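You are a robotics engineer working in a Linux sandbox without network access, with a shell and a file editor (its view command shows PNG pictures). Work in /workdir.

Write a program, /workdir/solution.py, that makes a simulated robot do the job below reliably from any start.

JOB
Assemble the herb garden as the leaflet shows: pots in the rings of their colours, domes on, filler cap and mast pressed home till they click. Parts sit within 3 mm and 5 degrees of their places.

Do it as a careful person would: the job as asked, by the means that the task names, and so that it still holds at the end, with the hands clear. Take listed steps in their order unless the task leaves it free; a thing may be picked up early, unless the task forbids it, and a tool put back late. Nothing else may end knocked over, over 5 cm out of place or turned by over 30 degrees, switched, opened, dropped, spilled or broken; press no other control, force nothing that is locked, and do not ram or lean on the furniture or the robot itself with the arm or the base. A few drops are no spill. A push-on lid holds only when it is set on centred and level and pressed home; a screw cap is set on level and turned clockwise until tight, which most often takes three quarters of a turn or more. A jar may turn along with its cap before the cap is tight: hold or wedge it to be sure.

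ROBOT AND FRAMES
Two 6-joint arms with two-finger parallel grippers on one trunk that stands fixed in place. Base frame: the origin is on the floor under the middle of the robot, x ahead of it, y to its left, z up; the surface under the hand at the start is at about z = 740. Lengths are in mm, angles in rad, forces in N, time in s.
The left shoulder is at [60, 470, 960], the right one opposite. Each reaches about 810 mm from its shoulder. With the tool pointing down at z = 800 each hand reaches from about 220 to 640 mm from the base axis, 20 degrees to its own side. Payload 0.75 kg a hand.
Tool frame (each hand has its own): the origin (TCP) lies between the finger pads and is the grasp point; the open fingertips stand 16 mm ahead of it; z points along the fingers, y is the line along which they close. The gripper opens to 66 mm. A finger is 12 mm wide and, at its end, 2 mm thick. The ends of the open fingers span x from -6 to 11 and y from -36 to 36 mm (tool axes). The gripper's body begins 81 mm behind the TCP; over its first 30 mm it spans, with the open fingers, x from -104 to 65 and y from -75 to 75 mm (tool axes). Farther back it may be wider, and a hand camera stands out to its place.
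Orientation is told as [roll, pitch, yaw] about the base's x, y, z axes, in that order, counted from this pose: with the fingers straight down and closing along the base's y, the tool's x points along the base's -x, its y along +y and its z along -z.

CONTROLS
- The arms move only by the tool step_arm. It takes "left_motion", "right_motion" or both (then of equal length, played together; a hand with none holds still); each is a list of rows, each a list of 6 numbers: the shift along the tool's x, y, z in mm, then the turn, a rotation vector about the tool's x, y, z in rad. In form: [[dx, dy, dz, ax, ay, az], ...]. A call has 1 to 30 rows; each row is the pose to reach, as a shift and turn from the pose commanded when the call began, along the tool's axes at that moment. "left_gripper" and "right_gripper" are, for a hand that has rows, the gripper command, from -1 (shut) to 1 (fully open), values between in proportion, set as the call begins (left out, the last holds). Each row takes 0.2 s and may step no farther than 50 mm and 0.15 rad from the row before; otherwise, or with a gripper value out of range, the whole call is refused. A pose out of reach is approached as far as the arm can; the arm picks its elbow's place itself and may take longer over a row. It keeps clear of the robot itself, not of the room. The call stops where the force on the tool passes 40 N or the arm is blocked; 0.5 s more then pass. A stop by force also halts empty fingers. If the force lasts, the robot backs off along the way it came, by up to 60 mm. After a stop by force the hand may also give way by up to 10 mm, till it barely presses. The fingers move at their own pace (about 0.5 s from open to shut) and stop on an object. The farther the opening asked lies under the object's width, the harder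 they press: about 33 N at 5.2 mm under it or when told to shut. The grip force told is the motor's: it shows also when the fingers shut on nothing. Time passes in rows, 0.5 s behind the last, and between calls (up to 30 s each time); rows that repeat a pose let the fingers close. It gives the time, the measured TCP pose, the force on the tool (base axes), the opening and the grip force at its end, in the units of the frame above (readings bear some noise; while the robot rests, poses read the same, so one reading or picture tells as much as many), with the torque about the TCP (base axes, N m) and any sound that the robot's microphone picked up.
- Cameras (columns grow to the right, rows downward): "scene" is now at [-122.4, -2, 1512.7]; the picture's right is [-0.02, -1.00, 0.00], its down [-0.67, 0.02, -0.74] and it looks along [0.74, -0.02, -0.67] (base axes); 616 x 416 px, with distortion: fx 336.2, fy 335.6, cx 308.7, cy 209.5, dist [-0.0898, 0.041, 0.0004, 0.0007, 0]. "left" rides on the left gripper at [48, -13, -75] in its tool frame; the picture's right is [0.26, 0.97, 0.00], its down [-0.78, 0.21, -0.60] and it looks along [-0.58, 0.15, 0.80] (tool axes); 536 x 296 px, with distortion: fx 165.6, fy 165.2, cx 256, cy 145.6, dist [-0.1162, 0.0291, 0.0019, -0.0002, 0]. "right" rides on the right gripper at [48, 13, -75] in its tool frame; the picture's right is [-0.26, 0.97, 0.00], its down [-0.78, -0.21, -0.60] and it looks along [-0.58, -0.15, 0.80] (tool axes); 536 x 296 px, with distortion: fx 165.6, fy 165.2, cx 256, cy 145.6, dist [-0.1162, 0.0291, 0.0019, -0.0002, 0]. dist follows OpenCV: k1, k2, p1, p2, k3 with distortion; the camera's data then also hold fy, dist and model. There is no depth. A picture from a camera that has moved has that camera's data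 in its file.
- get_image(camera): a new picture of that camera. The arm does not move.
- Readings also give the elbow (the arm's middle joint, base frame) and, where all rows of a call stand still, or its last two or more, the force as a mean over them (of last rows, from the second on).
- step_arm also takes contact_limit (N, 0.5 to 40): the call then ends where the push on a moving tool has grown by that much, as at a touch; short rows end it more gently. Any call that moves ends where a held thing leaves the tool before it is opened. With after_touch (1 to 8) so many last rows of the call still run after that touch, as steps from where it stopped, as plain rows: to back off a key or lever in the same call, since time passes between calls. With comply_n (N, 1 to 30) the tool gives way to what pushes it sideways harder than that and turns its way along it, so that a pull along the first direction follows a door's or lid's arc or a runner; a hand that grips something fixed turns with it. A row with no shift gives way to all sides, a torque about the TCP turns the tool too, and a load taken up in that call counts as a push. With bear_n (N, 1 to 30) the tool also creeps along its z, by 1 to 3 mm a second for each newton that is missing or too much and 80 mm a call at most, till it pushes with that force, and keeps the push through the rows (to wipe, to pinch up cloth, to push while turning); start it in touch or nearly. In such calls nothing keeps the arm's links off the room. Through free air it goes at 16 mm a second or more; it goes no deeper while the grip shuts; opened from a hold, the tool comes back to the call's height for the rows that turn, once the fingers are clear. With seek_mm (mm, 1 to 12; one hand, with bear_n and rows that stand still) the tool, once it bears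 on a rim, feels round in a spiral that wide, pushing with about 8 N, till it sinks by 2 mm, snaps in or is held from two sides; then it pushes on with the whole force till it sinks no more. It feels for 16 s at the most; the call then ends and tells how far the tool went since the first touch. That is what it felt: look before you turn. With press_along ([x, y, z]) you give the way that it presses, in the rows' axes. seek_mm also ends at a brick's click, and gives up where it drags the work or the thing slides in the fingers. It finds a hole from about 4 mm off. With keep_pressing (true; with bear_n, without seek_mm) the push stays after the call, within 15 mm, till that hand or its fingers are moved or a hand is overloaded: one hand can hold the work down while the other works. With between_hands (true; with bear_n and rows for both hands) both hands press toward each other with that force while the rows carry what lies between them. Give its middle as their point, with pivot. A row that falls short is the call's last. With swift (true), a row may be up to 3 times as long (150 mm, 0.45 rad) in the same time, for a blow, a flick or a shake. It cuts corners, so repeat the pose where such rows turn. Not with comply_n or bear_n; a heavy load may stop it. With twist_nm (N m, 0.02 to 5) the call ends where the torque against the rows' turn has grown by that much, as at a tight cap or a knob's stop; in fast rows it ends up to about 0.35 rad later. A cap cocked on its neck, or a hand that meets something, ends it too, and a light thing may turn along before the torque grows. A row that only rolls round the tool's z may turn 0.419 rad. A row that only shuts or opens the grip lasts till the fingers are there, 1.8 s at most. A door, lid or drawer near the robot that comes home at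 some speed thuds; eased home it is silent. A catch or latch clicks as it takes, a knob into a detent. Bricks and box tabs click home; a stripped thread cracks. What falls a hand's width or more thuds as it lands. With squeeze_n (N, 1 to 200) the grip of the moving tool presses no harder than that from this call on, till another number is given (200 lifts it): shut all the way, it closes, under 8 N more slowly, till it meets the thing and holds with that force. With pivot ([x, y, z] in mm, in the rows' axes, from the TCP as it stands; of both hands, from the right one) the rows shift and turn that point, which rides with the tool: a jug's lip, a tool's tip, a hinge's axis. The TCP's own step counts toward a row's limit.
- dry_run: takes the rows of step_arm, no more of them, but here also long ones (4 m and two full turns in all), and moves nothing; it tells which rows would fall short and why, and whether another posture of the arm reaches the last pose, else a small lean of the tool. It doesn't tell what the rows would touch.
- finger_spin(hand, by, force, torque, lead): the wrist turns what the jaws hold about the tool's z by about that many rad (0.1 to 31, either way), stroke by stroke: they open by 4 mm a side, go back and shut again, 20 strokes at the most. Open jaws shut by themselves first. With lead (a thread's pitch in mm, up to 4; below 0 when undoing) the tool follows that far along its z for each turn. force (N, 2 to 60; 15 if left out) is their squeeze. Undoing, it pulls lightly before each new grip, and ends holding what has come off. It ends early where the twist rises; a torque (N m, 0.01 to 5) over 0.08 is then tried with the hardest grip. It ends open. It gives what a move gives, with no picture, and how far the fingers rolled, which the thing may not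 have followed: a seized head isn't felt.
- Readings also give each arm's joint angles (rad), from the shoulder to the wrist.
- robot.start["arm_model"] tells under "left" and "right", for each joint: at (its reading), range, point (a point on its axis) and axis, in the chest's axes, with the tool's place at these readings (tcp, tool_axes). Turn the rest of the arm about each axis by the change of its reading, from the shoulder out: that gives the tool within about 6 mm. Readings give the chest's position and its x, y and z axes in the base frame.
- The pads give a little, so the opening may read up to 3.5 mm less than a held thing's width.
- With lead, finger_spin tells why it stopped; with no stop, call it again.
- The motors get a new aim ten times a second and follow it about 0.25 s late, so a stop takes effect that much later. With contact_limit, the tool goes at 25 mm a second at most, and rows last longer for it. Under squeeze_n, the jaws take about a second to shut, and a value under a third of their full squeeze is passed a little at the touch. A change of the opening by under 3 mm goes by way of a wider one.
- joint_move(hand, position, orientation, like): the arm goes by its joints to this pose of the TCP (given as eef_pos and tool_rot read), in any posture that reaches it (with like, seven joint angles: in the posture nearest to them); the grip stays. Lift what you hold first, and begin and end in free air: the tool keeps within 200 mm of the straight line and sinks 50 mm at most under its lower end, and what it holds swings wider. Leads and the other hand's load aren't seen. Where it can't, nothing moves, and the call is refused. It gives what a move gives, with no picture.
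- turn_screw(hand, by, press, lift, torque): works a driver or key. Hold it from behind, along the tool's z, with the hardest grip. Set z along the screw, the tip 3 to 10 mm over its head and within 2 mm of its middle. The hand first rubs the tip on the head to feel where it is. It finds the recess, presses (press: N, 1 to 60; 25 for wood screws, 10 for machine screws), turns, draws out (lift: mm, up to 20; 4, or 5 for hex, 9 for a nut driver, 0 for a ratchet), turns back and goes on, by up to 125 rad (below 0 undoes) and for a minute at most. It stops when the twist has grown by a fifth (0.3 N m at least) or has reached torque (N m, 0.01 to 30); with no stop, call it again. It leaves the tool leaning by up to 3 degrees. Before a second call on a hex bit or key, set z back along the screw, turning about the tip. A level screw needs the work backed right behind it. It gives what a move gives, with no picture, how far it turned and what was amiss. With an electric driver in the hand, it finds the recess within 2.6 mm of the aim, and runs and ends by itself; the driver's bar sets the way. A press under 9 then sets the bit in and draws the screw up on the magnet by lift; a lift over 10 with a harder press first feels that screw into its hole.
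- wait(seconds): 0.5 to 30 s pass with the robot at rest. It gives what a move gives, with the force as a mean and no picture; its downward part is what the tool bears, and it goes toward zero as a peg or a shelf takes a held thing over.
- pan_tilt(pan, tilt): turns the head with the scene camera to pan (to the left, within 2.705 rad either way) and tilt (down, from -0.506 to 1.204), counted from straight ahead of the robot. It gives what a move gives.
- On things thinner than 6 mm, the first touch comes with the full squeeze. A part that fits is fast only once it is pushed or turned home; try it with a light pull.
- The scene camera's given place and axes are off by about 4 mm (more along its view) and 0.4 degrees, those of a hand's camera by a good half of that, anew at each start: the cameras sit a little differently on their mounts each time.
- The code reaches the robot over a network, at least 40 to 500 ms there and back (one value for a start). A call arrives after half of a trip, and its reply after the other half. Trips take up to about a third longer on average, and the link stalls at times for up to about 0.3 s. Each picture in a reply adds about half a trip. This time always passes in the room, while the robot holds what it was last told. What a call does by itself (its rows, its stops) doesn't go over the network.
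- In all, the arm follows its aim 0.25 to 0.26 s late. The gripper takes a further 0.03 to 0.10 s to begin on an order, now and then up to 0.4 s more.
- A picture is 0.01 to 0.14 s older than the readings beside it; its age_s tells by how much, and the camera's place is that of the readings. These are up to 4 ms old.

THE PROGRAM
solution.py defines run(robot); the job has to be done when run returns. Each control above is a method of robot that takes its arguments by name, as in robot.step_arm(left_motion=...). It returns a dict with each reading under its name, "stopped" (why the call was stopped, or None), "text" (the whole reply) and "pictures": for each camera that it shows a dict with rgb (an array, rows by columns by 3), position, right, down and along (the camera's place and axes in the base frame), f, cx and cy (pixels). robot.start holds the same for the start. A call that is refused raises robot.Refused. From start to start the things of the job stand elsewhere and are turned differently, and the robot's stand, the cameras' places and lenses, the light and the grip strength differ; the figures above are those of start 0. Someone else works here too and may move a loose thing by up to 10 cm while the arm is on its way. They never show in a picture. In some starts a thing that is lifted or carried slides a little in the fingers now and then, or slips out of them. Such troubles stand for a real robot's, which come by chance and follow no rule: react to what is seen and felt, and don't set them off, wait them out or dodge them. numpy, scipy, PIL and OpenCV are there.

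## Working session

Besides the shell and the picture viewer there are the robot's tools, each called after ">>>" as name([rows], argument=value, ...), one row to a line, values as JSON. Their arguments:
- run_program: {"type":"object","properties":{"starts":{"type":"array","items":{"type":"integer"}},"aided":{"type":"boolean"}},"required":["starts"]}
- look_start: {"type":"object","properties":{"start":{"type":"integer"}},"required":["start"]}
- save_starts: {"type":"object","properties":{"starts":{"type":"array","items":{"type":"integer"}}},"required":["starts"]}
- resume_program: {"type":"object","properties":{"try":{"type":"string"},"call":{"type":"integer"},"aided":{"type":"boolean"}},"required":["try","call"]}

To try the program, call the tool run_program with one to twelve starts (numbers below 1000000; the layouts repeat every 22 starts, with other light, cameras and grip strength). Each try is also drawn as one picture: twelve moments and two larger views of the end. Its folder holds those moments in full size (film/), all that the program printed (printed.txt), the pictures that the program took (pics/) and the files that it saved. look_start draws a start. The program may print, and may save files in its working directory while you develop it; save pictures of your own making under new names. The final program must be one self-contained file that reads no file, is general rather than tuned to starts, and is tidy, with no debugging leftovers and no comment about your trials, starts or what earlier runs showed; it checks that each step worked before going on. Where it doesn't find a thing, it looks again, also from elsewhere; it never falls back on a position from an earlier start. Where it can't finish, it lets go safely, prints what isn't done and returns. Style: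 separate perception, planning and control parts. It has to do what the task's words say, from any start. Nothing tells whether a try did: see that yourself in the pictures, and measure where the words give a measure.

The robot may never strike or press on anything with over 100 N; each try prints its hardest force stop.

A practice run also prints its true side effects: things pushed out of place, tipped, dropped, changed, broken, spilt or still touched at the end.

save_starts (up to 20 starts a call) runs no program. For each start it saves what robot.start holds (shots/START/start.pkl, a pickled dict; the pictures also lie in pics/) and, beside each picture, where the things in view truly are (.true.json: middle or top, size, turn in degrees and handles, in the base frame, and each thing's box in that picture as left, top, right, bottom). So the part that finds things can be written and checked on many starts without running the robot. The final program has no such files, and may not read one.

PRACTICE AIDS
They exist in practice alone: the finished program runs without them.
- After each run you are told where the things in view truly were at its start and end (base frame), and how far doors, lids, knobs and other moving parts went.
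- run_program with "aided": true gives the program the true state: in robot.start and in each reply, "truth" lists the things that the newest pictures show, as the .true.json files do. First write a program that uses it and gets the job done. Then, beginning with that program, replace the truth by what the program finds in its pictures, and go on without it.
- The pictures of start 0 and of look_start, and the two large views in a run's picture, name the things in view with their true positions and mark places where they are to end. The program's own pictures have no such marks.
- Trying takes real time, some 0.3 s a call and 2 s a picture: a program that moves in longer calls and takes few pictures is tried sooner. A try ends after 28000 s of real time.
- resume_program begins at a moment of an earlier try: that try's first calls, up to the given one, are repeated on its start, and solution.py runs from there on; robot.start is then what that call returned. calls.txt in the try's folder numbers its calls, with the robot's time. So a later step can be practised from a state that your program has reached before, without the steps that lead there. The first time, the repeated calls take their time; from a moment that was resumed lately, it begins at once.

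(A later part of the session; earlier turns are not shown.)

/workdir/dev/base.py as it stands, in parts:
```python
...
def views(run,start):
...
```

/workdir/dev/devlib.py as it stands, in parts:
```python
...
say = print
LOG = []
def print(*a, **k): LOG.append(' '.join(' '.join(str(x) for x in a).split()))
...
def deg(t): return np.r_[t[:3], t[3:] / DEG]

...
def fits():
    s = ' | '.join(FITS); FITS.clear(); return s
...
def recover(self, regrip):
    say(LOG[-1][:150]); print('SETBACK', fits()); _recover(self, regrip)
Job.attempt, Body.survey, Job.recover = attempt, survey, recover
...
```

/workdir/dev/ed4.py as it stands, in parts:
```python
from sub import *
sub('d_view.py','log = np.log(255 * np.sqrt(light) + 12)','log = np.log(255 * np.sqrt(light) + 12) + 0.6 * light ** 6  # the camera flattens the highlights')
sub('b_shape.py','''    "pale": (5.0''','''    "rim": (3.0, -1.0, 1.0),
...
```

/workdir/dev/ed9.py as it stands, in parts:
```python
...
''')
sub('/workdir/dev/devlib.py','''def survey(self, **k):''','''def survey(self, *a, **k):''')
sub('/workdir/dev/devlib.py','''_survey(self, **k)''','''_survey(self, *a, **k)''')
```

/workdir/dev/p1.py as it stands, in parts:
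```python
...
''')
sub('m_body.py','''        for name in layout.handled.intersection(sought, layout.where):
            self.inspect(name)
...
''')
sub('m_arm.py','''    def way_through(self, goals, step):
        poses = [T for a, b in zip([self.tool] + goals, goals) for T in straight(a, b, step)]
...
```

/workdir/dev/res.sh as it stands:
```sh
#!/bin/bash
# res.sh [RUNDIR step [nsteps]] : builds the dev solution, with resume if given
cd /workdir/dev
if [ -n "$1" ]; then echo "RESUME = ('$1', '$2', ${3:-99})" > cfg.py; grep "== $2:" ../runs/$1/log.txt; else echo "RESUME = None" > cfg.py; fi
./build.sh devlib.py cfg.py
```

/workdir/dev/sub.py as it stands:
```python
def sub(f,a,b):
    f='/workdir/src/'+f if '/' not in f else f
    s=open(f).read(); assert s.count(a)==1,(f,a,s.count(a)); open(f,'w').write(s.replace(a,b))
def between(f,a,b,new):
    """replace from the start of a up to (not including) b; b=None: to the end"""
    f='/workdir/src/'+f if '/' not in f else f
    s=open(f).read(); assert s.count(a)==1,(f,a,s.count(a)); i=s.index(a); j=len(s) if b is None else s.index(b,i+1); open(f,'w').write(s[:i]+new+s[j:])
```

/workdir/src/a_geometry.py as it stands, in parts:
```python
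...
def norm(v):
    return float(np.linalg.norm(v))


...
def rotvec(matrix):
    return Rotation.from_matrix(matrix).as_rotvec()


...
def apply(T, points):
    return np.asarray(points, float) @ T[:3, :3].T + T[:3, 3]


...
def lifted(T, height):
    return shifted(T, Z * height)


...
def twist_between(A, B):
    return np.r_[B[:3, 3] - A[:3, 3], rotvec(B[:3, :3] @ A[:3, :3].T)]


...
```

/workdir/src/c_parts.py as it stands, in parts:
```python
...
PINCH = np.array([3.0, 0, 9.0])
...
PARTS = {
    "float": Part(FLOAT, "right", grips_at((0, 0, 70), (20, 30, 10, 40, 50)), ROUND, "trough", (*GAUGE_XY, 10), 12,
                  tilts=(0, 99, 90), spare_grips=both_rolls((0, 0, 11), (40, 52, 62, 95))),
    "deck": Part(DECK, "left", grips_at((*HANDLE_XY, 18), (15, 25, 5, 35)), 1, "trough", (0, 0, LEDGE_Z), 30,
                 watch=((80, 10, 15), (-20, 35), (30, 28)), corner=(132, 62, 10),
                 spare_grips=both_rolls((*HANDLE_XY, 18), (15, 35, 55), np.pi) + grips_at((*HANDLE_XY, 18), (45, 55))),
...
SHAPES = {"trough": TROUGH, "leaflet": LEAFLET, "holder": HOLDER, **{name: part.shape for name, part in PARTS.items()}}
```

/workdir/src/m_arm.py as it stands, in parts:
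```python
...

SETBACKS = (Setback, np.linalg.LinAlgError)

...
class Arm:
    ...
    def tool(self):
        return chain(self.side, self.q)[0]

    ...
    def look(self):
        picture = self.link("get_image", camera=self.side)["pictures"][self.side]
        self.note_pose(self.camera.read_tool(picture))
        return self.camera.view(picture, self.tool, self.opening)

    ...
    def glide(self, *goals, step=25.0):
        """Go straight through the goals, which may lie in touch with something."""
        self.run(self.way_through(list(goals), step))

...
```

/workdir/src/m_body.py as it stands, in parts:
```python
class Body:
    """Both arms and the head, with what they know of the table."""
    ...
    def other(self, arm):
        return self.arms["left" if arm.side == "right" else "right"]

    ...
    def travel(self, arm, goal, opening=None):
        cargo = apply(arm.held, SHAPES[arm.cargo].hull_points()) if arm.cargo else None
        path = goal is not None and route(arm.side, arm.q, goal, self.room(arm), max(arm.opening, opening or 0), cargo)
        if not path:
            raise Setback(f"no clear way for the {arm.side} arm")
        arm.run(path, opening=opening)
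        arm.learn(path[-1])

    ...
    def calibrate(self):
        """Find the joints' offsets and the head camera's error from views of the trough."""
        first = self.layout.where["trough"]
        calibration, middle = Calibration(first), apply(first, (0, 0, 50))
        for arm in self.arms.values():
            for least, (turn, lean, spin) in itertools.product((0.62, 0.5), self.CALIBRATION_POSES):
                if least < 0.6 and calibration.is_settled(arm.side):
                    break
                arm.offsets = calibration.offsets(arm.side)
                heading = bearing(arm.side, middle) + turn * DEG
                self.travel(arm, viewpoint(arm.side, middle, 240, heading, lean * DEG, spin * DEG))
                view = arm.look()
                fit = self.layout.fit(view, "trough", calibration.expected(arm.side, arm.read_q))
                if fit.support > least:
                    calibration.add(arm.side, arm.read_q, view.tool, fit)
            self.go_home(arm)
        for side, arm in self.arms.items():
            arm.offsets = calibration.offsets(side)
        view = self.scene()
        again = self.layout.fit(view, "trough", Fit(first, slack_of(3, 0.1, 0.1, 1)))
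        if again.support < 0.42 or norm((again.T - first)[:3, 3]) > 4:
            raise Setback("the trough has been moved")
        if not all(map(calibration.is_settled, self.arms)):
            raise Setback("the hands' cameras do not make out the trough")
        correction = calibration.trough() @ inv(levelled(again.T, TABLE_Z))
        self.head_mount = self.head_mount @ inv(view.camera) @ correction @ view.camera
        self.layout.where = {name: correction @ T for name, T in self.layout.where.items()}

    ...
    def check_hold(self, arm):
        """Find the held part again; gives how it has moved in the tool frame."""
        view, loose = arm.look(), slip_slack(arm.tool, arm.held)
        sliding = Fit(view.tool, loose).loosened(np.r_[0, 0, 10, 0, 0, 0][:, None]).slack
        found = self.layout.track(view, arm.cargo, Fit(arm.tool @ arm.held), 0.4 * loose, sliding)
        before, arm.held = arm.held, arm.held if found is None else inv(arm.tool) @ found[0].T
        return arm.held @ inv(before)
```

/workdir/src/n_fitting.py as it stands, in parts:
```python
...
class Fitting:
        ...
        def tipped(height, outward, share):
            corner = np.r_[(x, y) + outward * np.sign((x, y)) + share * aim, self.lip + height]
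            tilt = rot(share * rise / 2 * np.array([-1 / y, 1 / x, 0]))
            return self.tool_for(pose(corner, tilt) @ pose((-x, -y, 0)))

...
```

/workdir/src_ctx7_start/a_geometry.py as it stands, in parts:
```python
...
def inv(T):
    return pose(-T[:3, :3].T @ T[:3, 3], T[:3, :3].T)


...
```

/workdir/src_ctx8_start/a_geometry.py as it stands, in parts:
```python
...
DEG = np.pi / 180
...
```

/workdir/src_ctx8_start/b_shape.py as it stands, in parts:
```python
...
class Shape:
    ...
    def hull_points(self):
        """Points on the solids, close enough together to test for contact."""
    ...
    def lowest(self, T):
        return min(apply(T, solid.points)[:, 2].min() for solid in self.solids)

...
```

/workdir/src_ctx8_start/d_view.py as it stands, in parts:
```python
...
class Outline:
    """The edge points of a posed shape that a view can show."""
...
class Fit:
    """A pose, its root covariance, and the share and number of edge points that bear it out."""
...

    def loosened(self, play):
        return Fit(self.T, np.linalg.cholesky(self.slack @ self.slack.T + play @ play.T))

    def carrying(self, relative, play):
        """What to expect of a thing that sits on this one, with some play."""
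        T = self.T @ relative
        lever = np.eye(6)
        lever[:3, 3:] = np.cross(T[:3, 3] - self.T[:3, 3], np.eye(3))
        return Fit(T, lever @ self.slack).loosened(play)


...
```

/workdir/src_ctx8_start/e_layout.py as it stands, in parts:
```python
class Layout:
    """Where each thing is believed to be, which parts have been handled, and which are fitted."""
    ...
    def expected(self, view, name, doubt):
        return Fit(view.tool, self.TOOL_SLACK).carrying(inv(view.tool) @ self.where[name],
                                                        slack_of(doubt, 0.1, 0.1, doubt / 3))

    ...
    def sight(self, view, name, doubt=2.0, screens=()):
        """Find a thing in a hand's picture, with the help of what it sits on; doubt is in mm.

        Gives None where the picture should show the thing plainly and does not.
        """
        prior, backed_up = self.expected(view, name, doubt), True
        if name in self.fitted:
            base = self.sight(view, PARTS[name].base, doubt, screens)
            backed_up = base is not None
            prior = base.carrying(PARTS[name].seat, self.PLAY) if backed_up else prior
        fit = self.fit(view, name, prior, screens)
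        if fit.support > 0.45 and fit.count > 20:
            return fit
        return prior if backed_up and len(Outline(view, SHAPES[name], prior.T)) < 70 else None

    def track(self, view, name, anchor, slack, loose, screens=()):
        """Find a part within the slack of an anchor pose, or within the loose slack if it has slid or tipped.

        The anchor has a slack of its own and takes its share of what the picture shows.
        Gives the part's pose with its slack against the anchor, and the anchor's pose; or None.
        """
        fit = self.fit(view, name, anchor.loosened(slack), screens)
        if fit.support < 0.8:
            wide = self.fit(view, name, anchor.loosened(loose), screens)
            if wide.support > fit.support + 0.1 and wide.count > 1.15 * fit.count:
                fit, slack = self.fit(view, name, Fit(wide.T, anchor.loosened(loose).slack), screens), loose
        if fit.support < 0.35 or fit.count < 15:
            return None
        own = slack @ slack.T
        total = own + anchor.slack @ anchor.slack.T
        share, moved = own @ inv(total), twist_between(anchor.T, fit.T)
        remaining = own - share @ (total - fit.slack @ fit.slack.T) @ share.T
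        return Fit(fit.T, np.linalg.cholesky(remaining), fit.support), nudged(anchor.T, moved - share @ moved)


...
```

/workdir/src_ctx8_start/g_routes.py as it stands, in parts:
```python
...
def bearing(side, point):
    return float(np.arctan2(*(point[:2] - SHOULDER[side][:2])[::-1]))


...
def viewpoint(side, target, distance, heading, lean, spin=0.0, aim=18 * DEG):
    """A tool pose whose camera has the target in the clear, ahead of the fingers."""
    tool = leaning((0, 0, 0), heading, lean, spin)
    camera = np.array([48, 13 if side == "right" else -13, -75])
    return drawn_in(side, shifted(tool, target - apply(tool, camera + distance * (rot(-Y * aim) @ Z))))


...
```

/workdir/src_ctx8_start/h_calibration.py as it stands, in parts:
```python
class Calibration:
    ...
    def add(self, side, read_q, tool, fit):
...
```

View /workdir/m1.png

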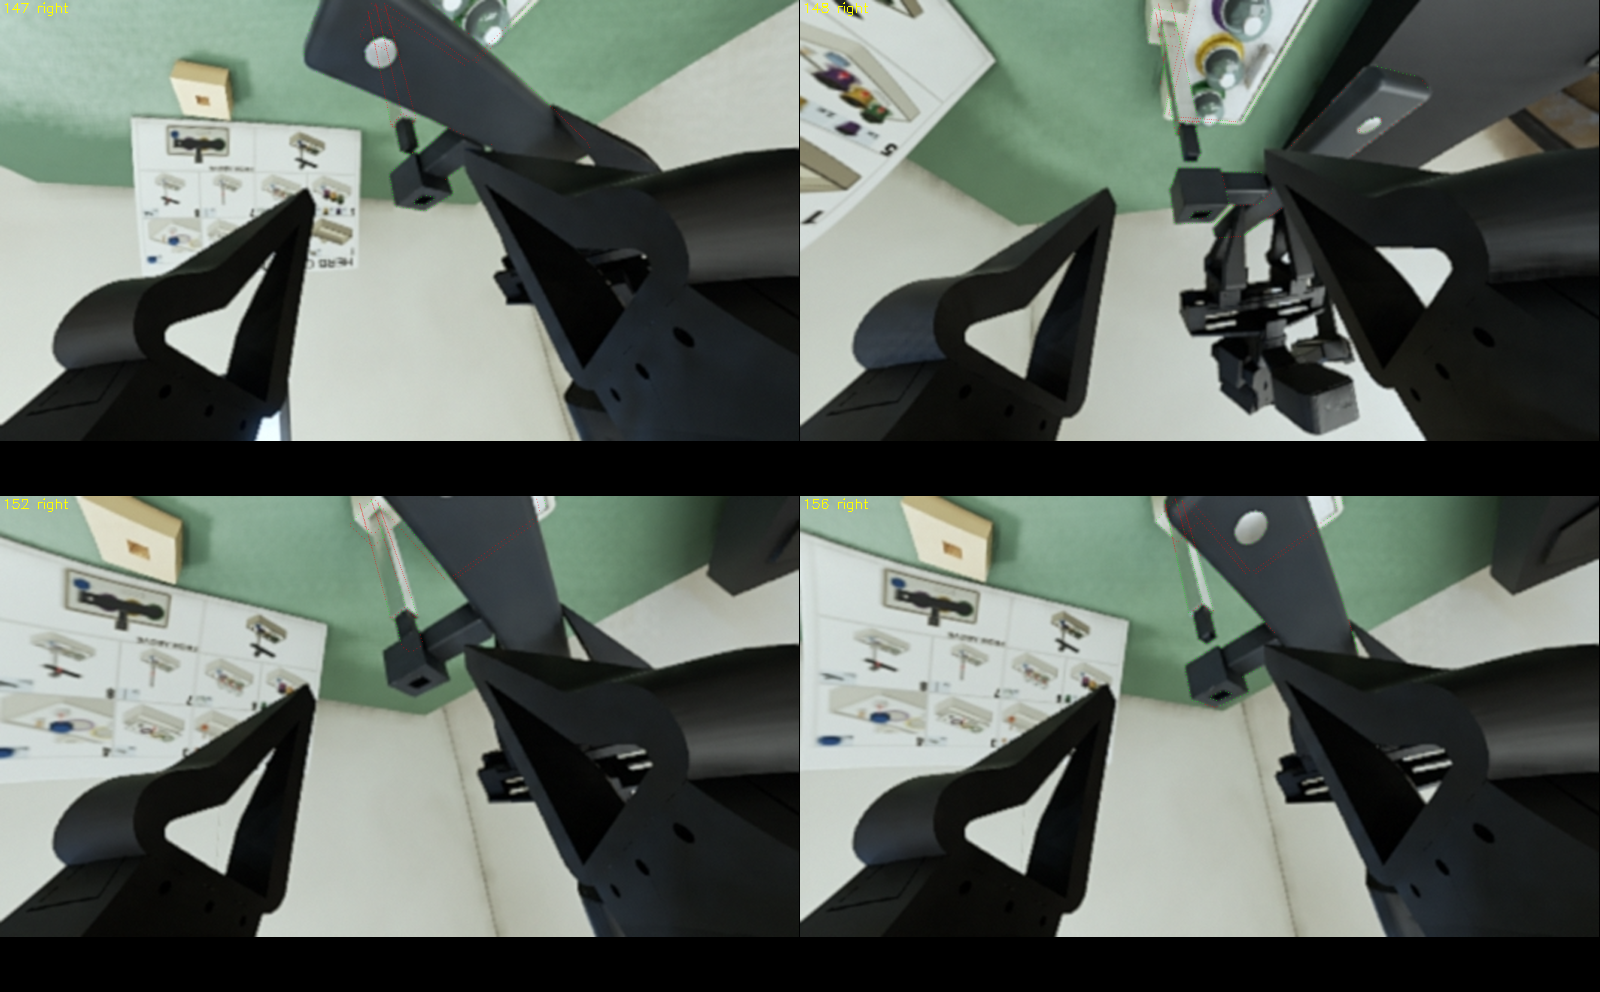

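View /workdir/m.png

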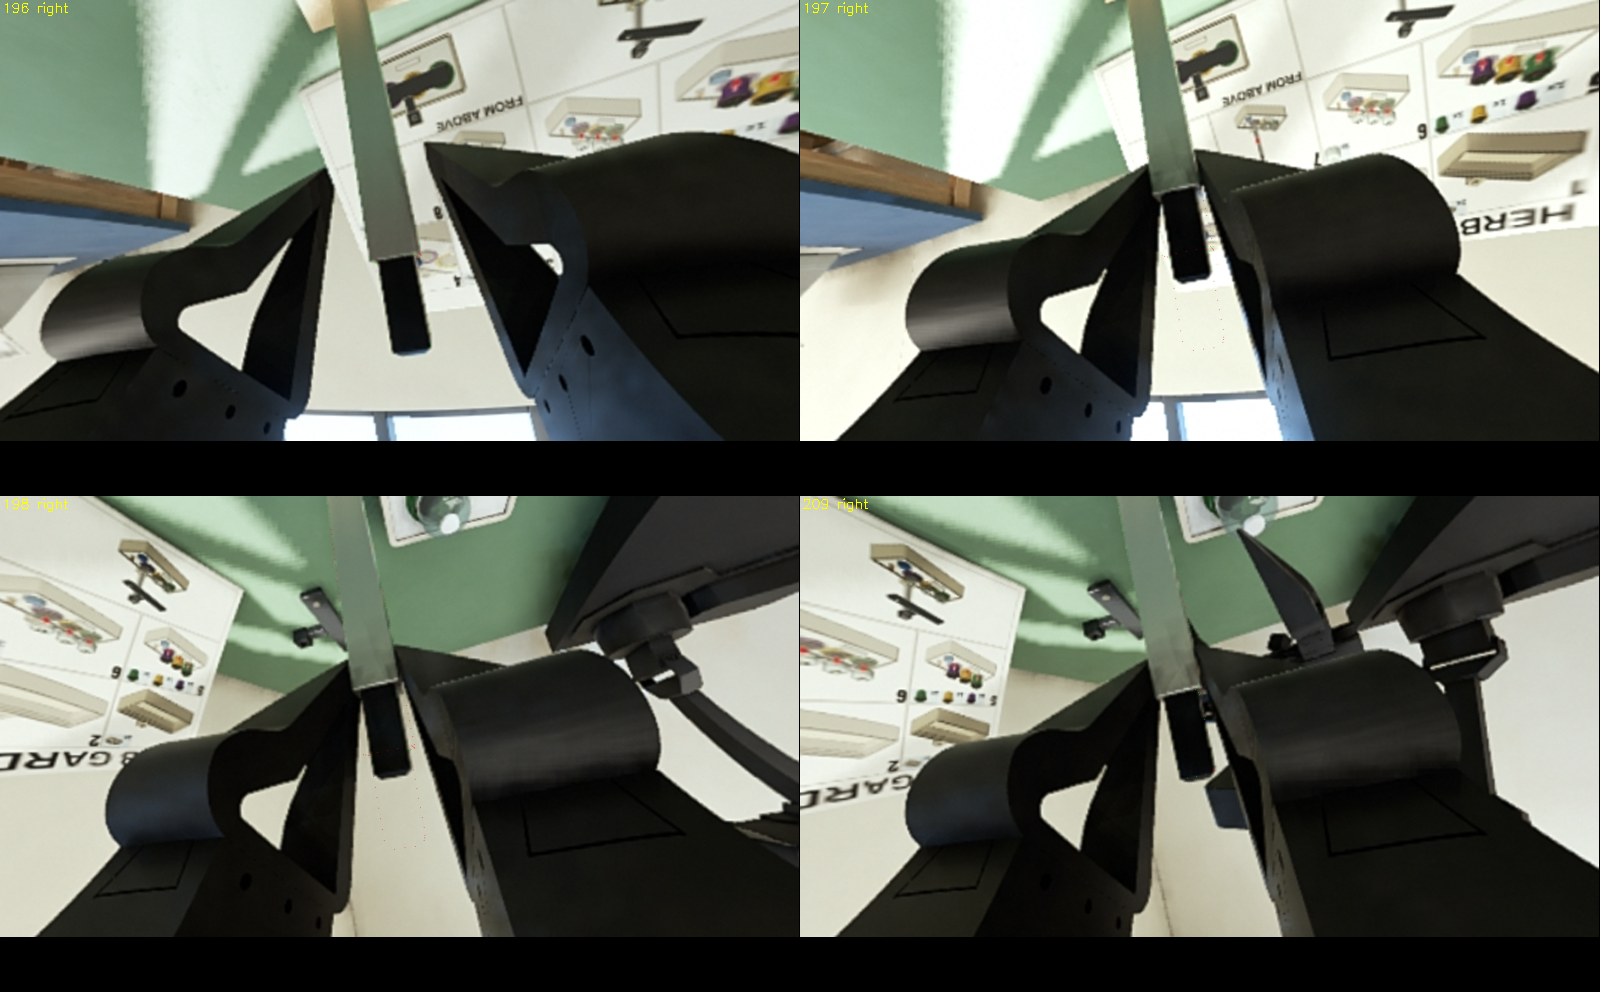

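```bash
cd /workdir/dev; cat > p2.py <<'E'
from sub import *
sub('e_layout.py','''        prior, backed_up = self.expected(view, name, doubt), True
        if name in self.fitted:
            base = self.sight(view, PARTS[name].base, doubt, screens)
            backed_up = base is not None
            prior = base.carrying(PARTS[name].seat, self.PLAY) if backed_up else prior
        fit = self.fit(view, name, prior, screens)
        if fit.support > 0.45 and fit.count > 20:
            return fit
        return prior if backed_up and len(Outline(view, SHAPES[name], prior.T)) < 70 else None
''','''        base = self.sight(view, PARTS[name].base, doubt, screens) if name in self.fitted else None
        prior = base.carrying(PARTS[name].seat, self.PLAY) if base else self.expected(view, name, doubt)
        fit = self.fit(view, name, prior, screens)
        if fit.support > (0.33 if base else 0.45) and fit.count > 20:
            return fit
        is_hidden = len(Outline(view, SHAPES[name], prior.T)) < 70
        return prior if is_hidden and (base or name not in self.fitted) else None
''')
sub('e_layout.py','''    def track(self, view, name, anchor, slack, loose, screens=()):
        """Find a part within the slack of an anchor pose, or within the loose slack if it has slid or tipped.

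''','''    def track(self, view, name, anchor, slack, loose, screens=(), sags=(0,)):
        """Find a part within the slack of an anchor pose, or within the loose slack if it has tipped, slid or sagged.

''')
sub('e_layout.py','''            wide = self.fit(view, name, anchor.loosened(loose), screens)
            if wide.support > fit.support + 0.1 and wide.count > 1.15 * fit.count:
                fit, slack = self.fit(view, name, Fit(wide.T, anchor.loosened(loose).slack), screens), loose
''','''            reach = anchor.loosened(loose).slack
            wide = [self.fit(view, name, Fit(lifted(anchor.T, -sag), reach), screens) for sag in sags]
            better = [other for other in wide if other.support > fit.support + 0.1 and other.count > 1.15 * fit.count]
            if better:
                best = max(better, key=lambda other: other.support * other.count)
                fit, slack = self.fit(view, name, Fit(best.T, reach), screens), loose
''')
sub('m_body.py','''        sliding = Fit(view.tool, loose).loosened(np.r_[0, 0, 10, 0, 0, 0][:, None]).slack
        found = self.layout.track(view, arm.cargo, Fit(arm.tool @ arm.held), 0.4 * loose, sliding)
''','''        sliding = Fit(view.tool, loose).loosened(np.r_[0, 0, 7, 0, 0, 0][:, None]).slack
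        lies = arm.tool @ arm.held
        over_pinch = apply(lies, SHAPES[arm.cargo].hull_points())[:, 2].max() - apply(arm.tool, PINCH)[2]
        sags = [sag for sag in (0, 14, 28, 42) if sag < max(over_pinch, 0) + 8]
        found = self.layout.track(view, arm.cargo, Fit(lies), 0.4 * loose, sliding, sags=sags)
''')
sub('m_body.py','''                heading = bearing(arm.side, middle) + turn * DEG
                self.travel(arm, viewpoint(arm.side, middle, 240, heading, lean * DEG, spin * DEG))
                view = arm.look()
                fit = self.layout.fit(view, "trough", calibration.expected(arm.side, arm.read_q))
                if fit.support > least:
                    calibration.add(arm.side, arm.read_q, view.tool, fit)
''','''                heading = bearing(arm.side, middle) + turn * DEG
                with suppress(Setback):
                    self.travel(arm, viewpoint(arm.side, middle, 240, heading, lean * DEG, spin * DEG))
                    view = arm.look()
                    fit = self.layout.fit(view, "trough", calibration.expected(arm.side, arm.read_q))
                    if fit.support > least:
                        calibration.add(arm.side, arm.read_q, view.tool, fit)
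''')
sub('m_arm.py','SETBACKS = (Setback, np.linalg.LinAlgError)','# A picture or a reading that makes no sense counts as a setback too.\nSETBACKS = (Setback, ArithmeticError, LookupError, ValueError)')
sub('/workdir/dev/devlib.py',"    say(LOG[-1][:150]); print('SETBACK', fits());","    say(LOG[-1][:150]); print('SETBACK', fits(), '' if sys.exc_info()[0] is Setback else traceback.format_exc()[-600:]);")
E
python p2.py; cat > t3.py <<'E'
from base import *
import time
# replay all own-camera hold checks of run 31 with the new check_hold
class A: pass
for st in (325,319,326,331,334):
    V=views(31,st); L=open(f'/workdir/runs/031_start{st}/log.txt').read()
    for m in re.finditer(r'v(\d+) holds (.*?) opening',L):
        i,name=int(m[1]),m[2]; v=V[i]; f=[x for x in v.e['fits'] if x[0]==name]
        if st==334 and i>202: continue
        b=Body.__new__(Body); b.layout=Layout(); a=A(); a.tool=v.tool; a.held=inv(v.tool)@f[0][4]; a.cargo=name; a.look=lambda: v
        t=time.time(); s=b.check_hold(a); d=twist_between(f[-1][1],v.tool@a.held)
        if norm(d[:3])>2.5 or norm(apply(s,PINCH)-PINCH)>3: print(st,i,name,'slip',apply(s,PINCH)-PINCH,'%.1f'%(norm(rotvec(s[:3,:3]))/DEG),'vs old',deg(d),'%.1fs'%(time.time()-t))
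E
python t3.py
```

```text
Traceback (most recent call last):
  File "/workdir/dev/t3.py", line 10, in <module>
    b=Body.__new__(Body); b.layout=Layout(); a=A(); a.tool=v.tool; a.held=inv(v.tool)@f[0][4]; a.cargo=name; a.look=lambda: v
                                                                                      ~^^^
IndexError: list index out of range
```

```bash
cd /workdir/dev; sed -i "s/if x\[0\]==name\]/if SHAPES[x[0]] is SHAPES[name]]/" t3.py; python t3.py
```

```text
325 198 mast slip [15.66  0.48 15.25] 1.1 vs old [  0.85   3.25 -21.16   1.57  -0.45  -0.66] 0.6s
325 201 mast slip [15.01  0.19 14.75] 1.6 vs old [  0.75   1.46 -19.09   1.08  -0.45  -1.51] 0.6s
325 209 mast slip [-0.41  4.56  2.69] 1.5 vs old [ 0.  0. -0.  0. -0. -0.] 0.1s
319 171 mast slip [-0.02 -0.9   0.36] 0.9 vs old [ 5.58 -2.66  0.1  -0.67 -1.37 -0.11] 0.4s
319 182 mast slip [-0.2  -0.2   0.47] 1.4 vs old [ 1.29  4.96 -0.03  1.27 -0.34 -0.37] 0.7s
319 184 mast slip [-0.49 -0.14 -0.02] 1.1 vs old [-0.67 -2.96 -0.19 -0.73  0.16 -0.07] 0.6s
```

```bash
cd /workdir/dev; cat > t4.py <<'E'
from base import *
class A: pass
_l=locate
def locate(v,s,p):
    f=_l(v,s,p); print('    prior z %.0f -> %.1f'%(p.T[2,3],f.T[2,3]),'%.2f/%d'%(f.support,f.count), f.T[:3,3]); return f
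for st,i in ((325,197),(319,171),(319,182)):
    V=views(31,st); v=V[i]; name='mast'; f=[x for x in v.e['fits'] if x[0]==name]; print(st,i,[(x[2],x[3],x[1][:3,3]) for x in f],[t['centre'] for t in v.e['truth'] if t['name']=='lamp mast'])
    b=Body.__new__(Body); b.layout=Layout(); a=A(); a.tool=v.tool; a.held=inv(v.tool)@f[0][4]; a.cargo=name; a.look=lambda: v
    b.check_hold(a)
E
python t4.py
```

```text
325 197 [(0.5101378323392417, 74, array([ 622.79, -208.74,  786.42])), (0.5219471192301238, 75, array([ 624.25, -208.98,  784.93]))] [[623.0, -199.0, 878.0]]
319 171 [(0.7641723090461451, 85, array([ 650.56, -244.3 ,  790.92])), (0.8187700914546792, 90, array([ 644.98, -241.64,  790.81]))] [[650.0, -238.0, 903.0]]
319 182 [(0.6028924128387289, 70, array([445.53,   3.73, 806.86])), (0.6350195810666149, 73, array([444.25,  -1.23, 806.89]))] [[449.0, 5.0, 919.0]]
```

```bash
cd /workdir/dev; sed -i "s/^for st,i in/import base; base.locate=locate\nfor st,i in/" t4.py; python t4.py
```

```text
325 197 [(0.5101378323392417, 74, array([ 622.79, -208.74,  786.42])), (0.5219471192301238, 75, array([ 624.25, -208.98,  784.93]))] [[623.0, -199.0, 878.0]]
    prior z 786 -> 786.4 0.51/74 [ 622.79 -208.74  786.42]
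    prior z 786 -> 786.3 0.50/70 [ 623.73 -209.1   786.33]
    prior z 772 -> 764.9 0.89/85 [ 625.62 -209.49  764.88]
    prior z 758 -> 764.9 0.89/85 [ 625.39 -209.4   764.88]
    prior z 744 -> 750.0 0.59/67 [ 624.02 -209.48  749.96]
319 171 [(0.7641723090461451, 85, array([ 650.56, -244.3 ,  790.92])), (0.8187700914546792, 90, array([ 644.98, -241.64,  790.81]))] [[650.0, -238.0, 903.0]]
    prior z 791 -> 790.9 0.76/85 [ 650.56 -244.3   790.92]
    prior z 791 -> 790.8 0.82/90 [ 644.86 -241.6   790.81]
    prior z 777 -> 790.8 0.82/89 [ 644.9  -241.61  790.8 ]
    prior z 763 -> 760.4 0.57/55 [ 652.   -246.57  760.4 ]
    prior z 749 -> 746.6 0.44/49 [ 649.43 -245.22  746.57]
319 182 [(0.6028924128387289, 70, array([445.53,   3.73, 806.86])), (0.6350195810666149, 73, array([444.25,  -1.23, 806.89]))] [[449.0, 5.0, 919.0]]
    prior z 807 -> 806.9 0.60/70 [445.53   3.73 806.86]
    prior z 807 -> 808.3 0.64/78 [446.42   6.5  808.31]
    prior z 793 -> 806.8 0.64/73 [444.32  -0.88 806.81]
    prior z 779 -> 782.2 0.42/49 [445.15   3.01 782.21]
    prior z 765 -> 766.9 0.33/46 [445.73   3.93 766.92]
```

```bash
cd /workdir/dev; cat > p3.py <<'E'
from sub import *
sub('e_layout.py','''            better = [other for other in wide if other.support > fit.support + 0.1 and other.count > 1.15 * fit.count]
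            if better:
                best = max(better, key=lambda other: other.support * other.count)
''','''            best = max(wide, key=Fit.weight)
            if best.support > fit.support + 0.1 and best.weight() > 1.35 * fit.weight():
''')
sub('d_view.py','''    def loosened(self, play):''','''    def weight(self):
        return self.support * self.count

    def loosened(self, play):''')
E
python p3.py; python t3.py; ./res.sh
```

```text
325 197 mast slip [16.23 -0.2  14.64] 1.9 vs old [  0.33  -0.32 -20.03  -0.23  -0.83  -1.17] 0.5s
325 198 mast slip [15.66  0.48 15.25] 1.1 vs old [  0.85   3.25 -21.16   1.57  -0.45  -0.66] 0.6s
325 201 mast slip [15.01  0.19 14.75] 1.6 vs old [  0.75   1.46 -19.09   1.08  -0.45  -1.51] 0.6s
325 209 mast slip [-0.41  4.56  2.69] 1.5 vs old [ 0.  0. -0.  0. -0. -0.] 0.1s
319 171 mast slip [-0.02 -0.9   0.36] 0.9 vs old [ 5.58 -2.66  0.1  -0.67 -1.37 -0.11] 0.5s
319 182 mast slip [-0.2  -0.2   0.47] 1.4 vs old [ 1.29  4.96 -0.03  1.27 -0.34 -0.37] 0.6s
319 184 mast slip [-0.49 -0.14 -0.02] 1.1 vs old [-0.67 -2.96 -0.19 -0.73  0.16 -0.07] 0.5s
2395 solution.py
```

```bash
cd /workdir/dev; cat > p4.py <<'E'
from sub import *
between('p_job.py','        arm.glide(lifted(arm.tool, 45), step=10)','        return cost < np.inf','''        for _ in range(3):
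            short = part.shape.lowest(lies) + 45 - part.shape.lowest(arm.tool @ arm.held)
            if short > 8:
                arm.glide(lifted(arm.tool, short), step=10)
                self.body.check_hold(arm)
''')
E
python p4.py; ./res.sh
```

```text
2395 solution.py
```

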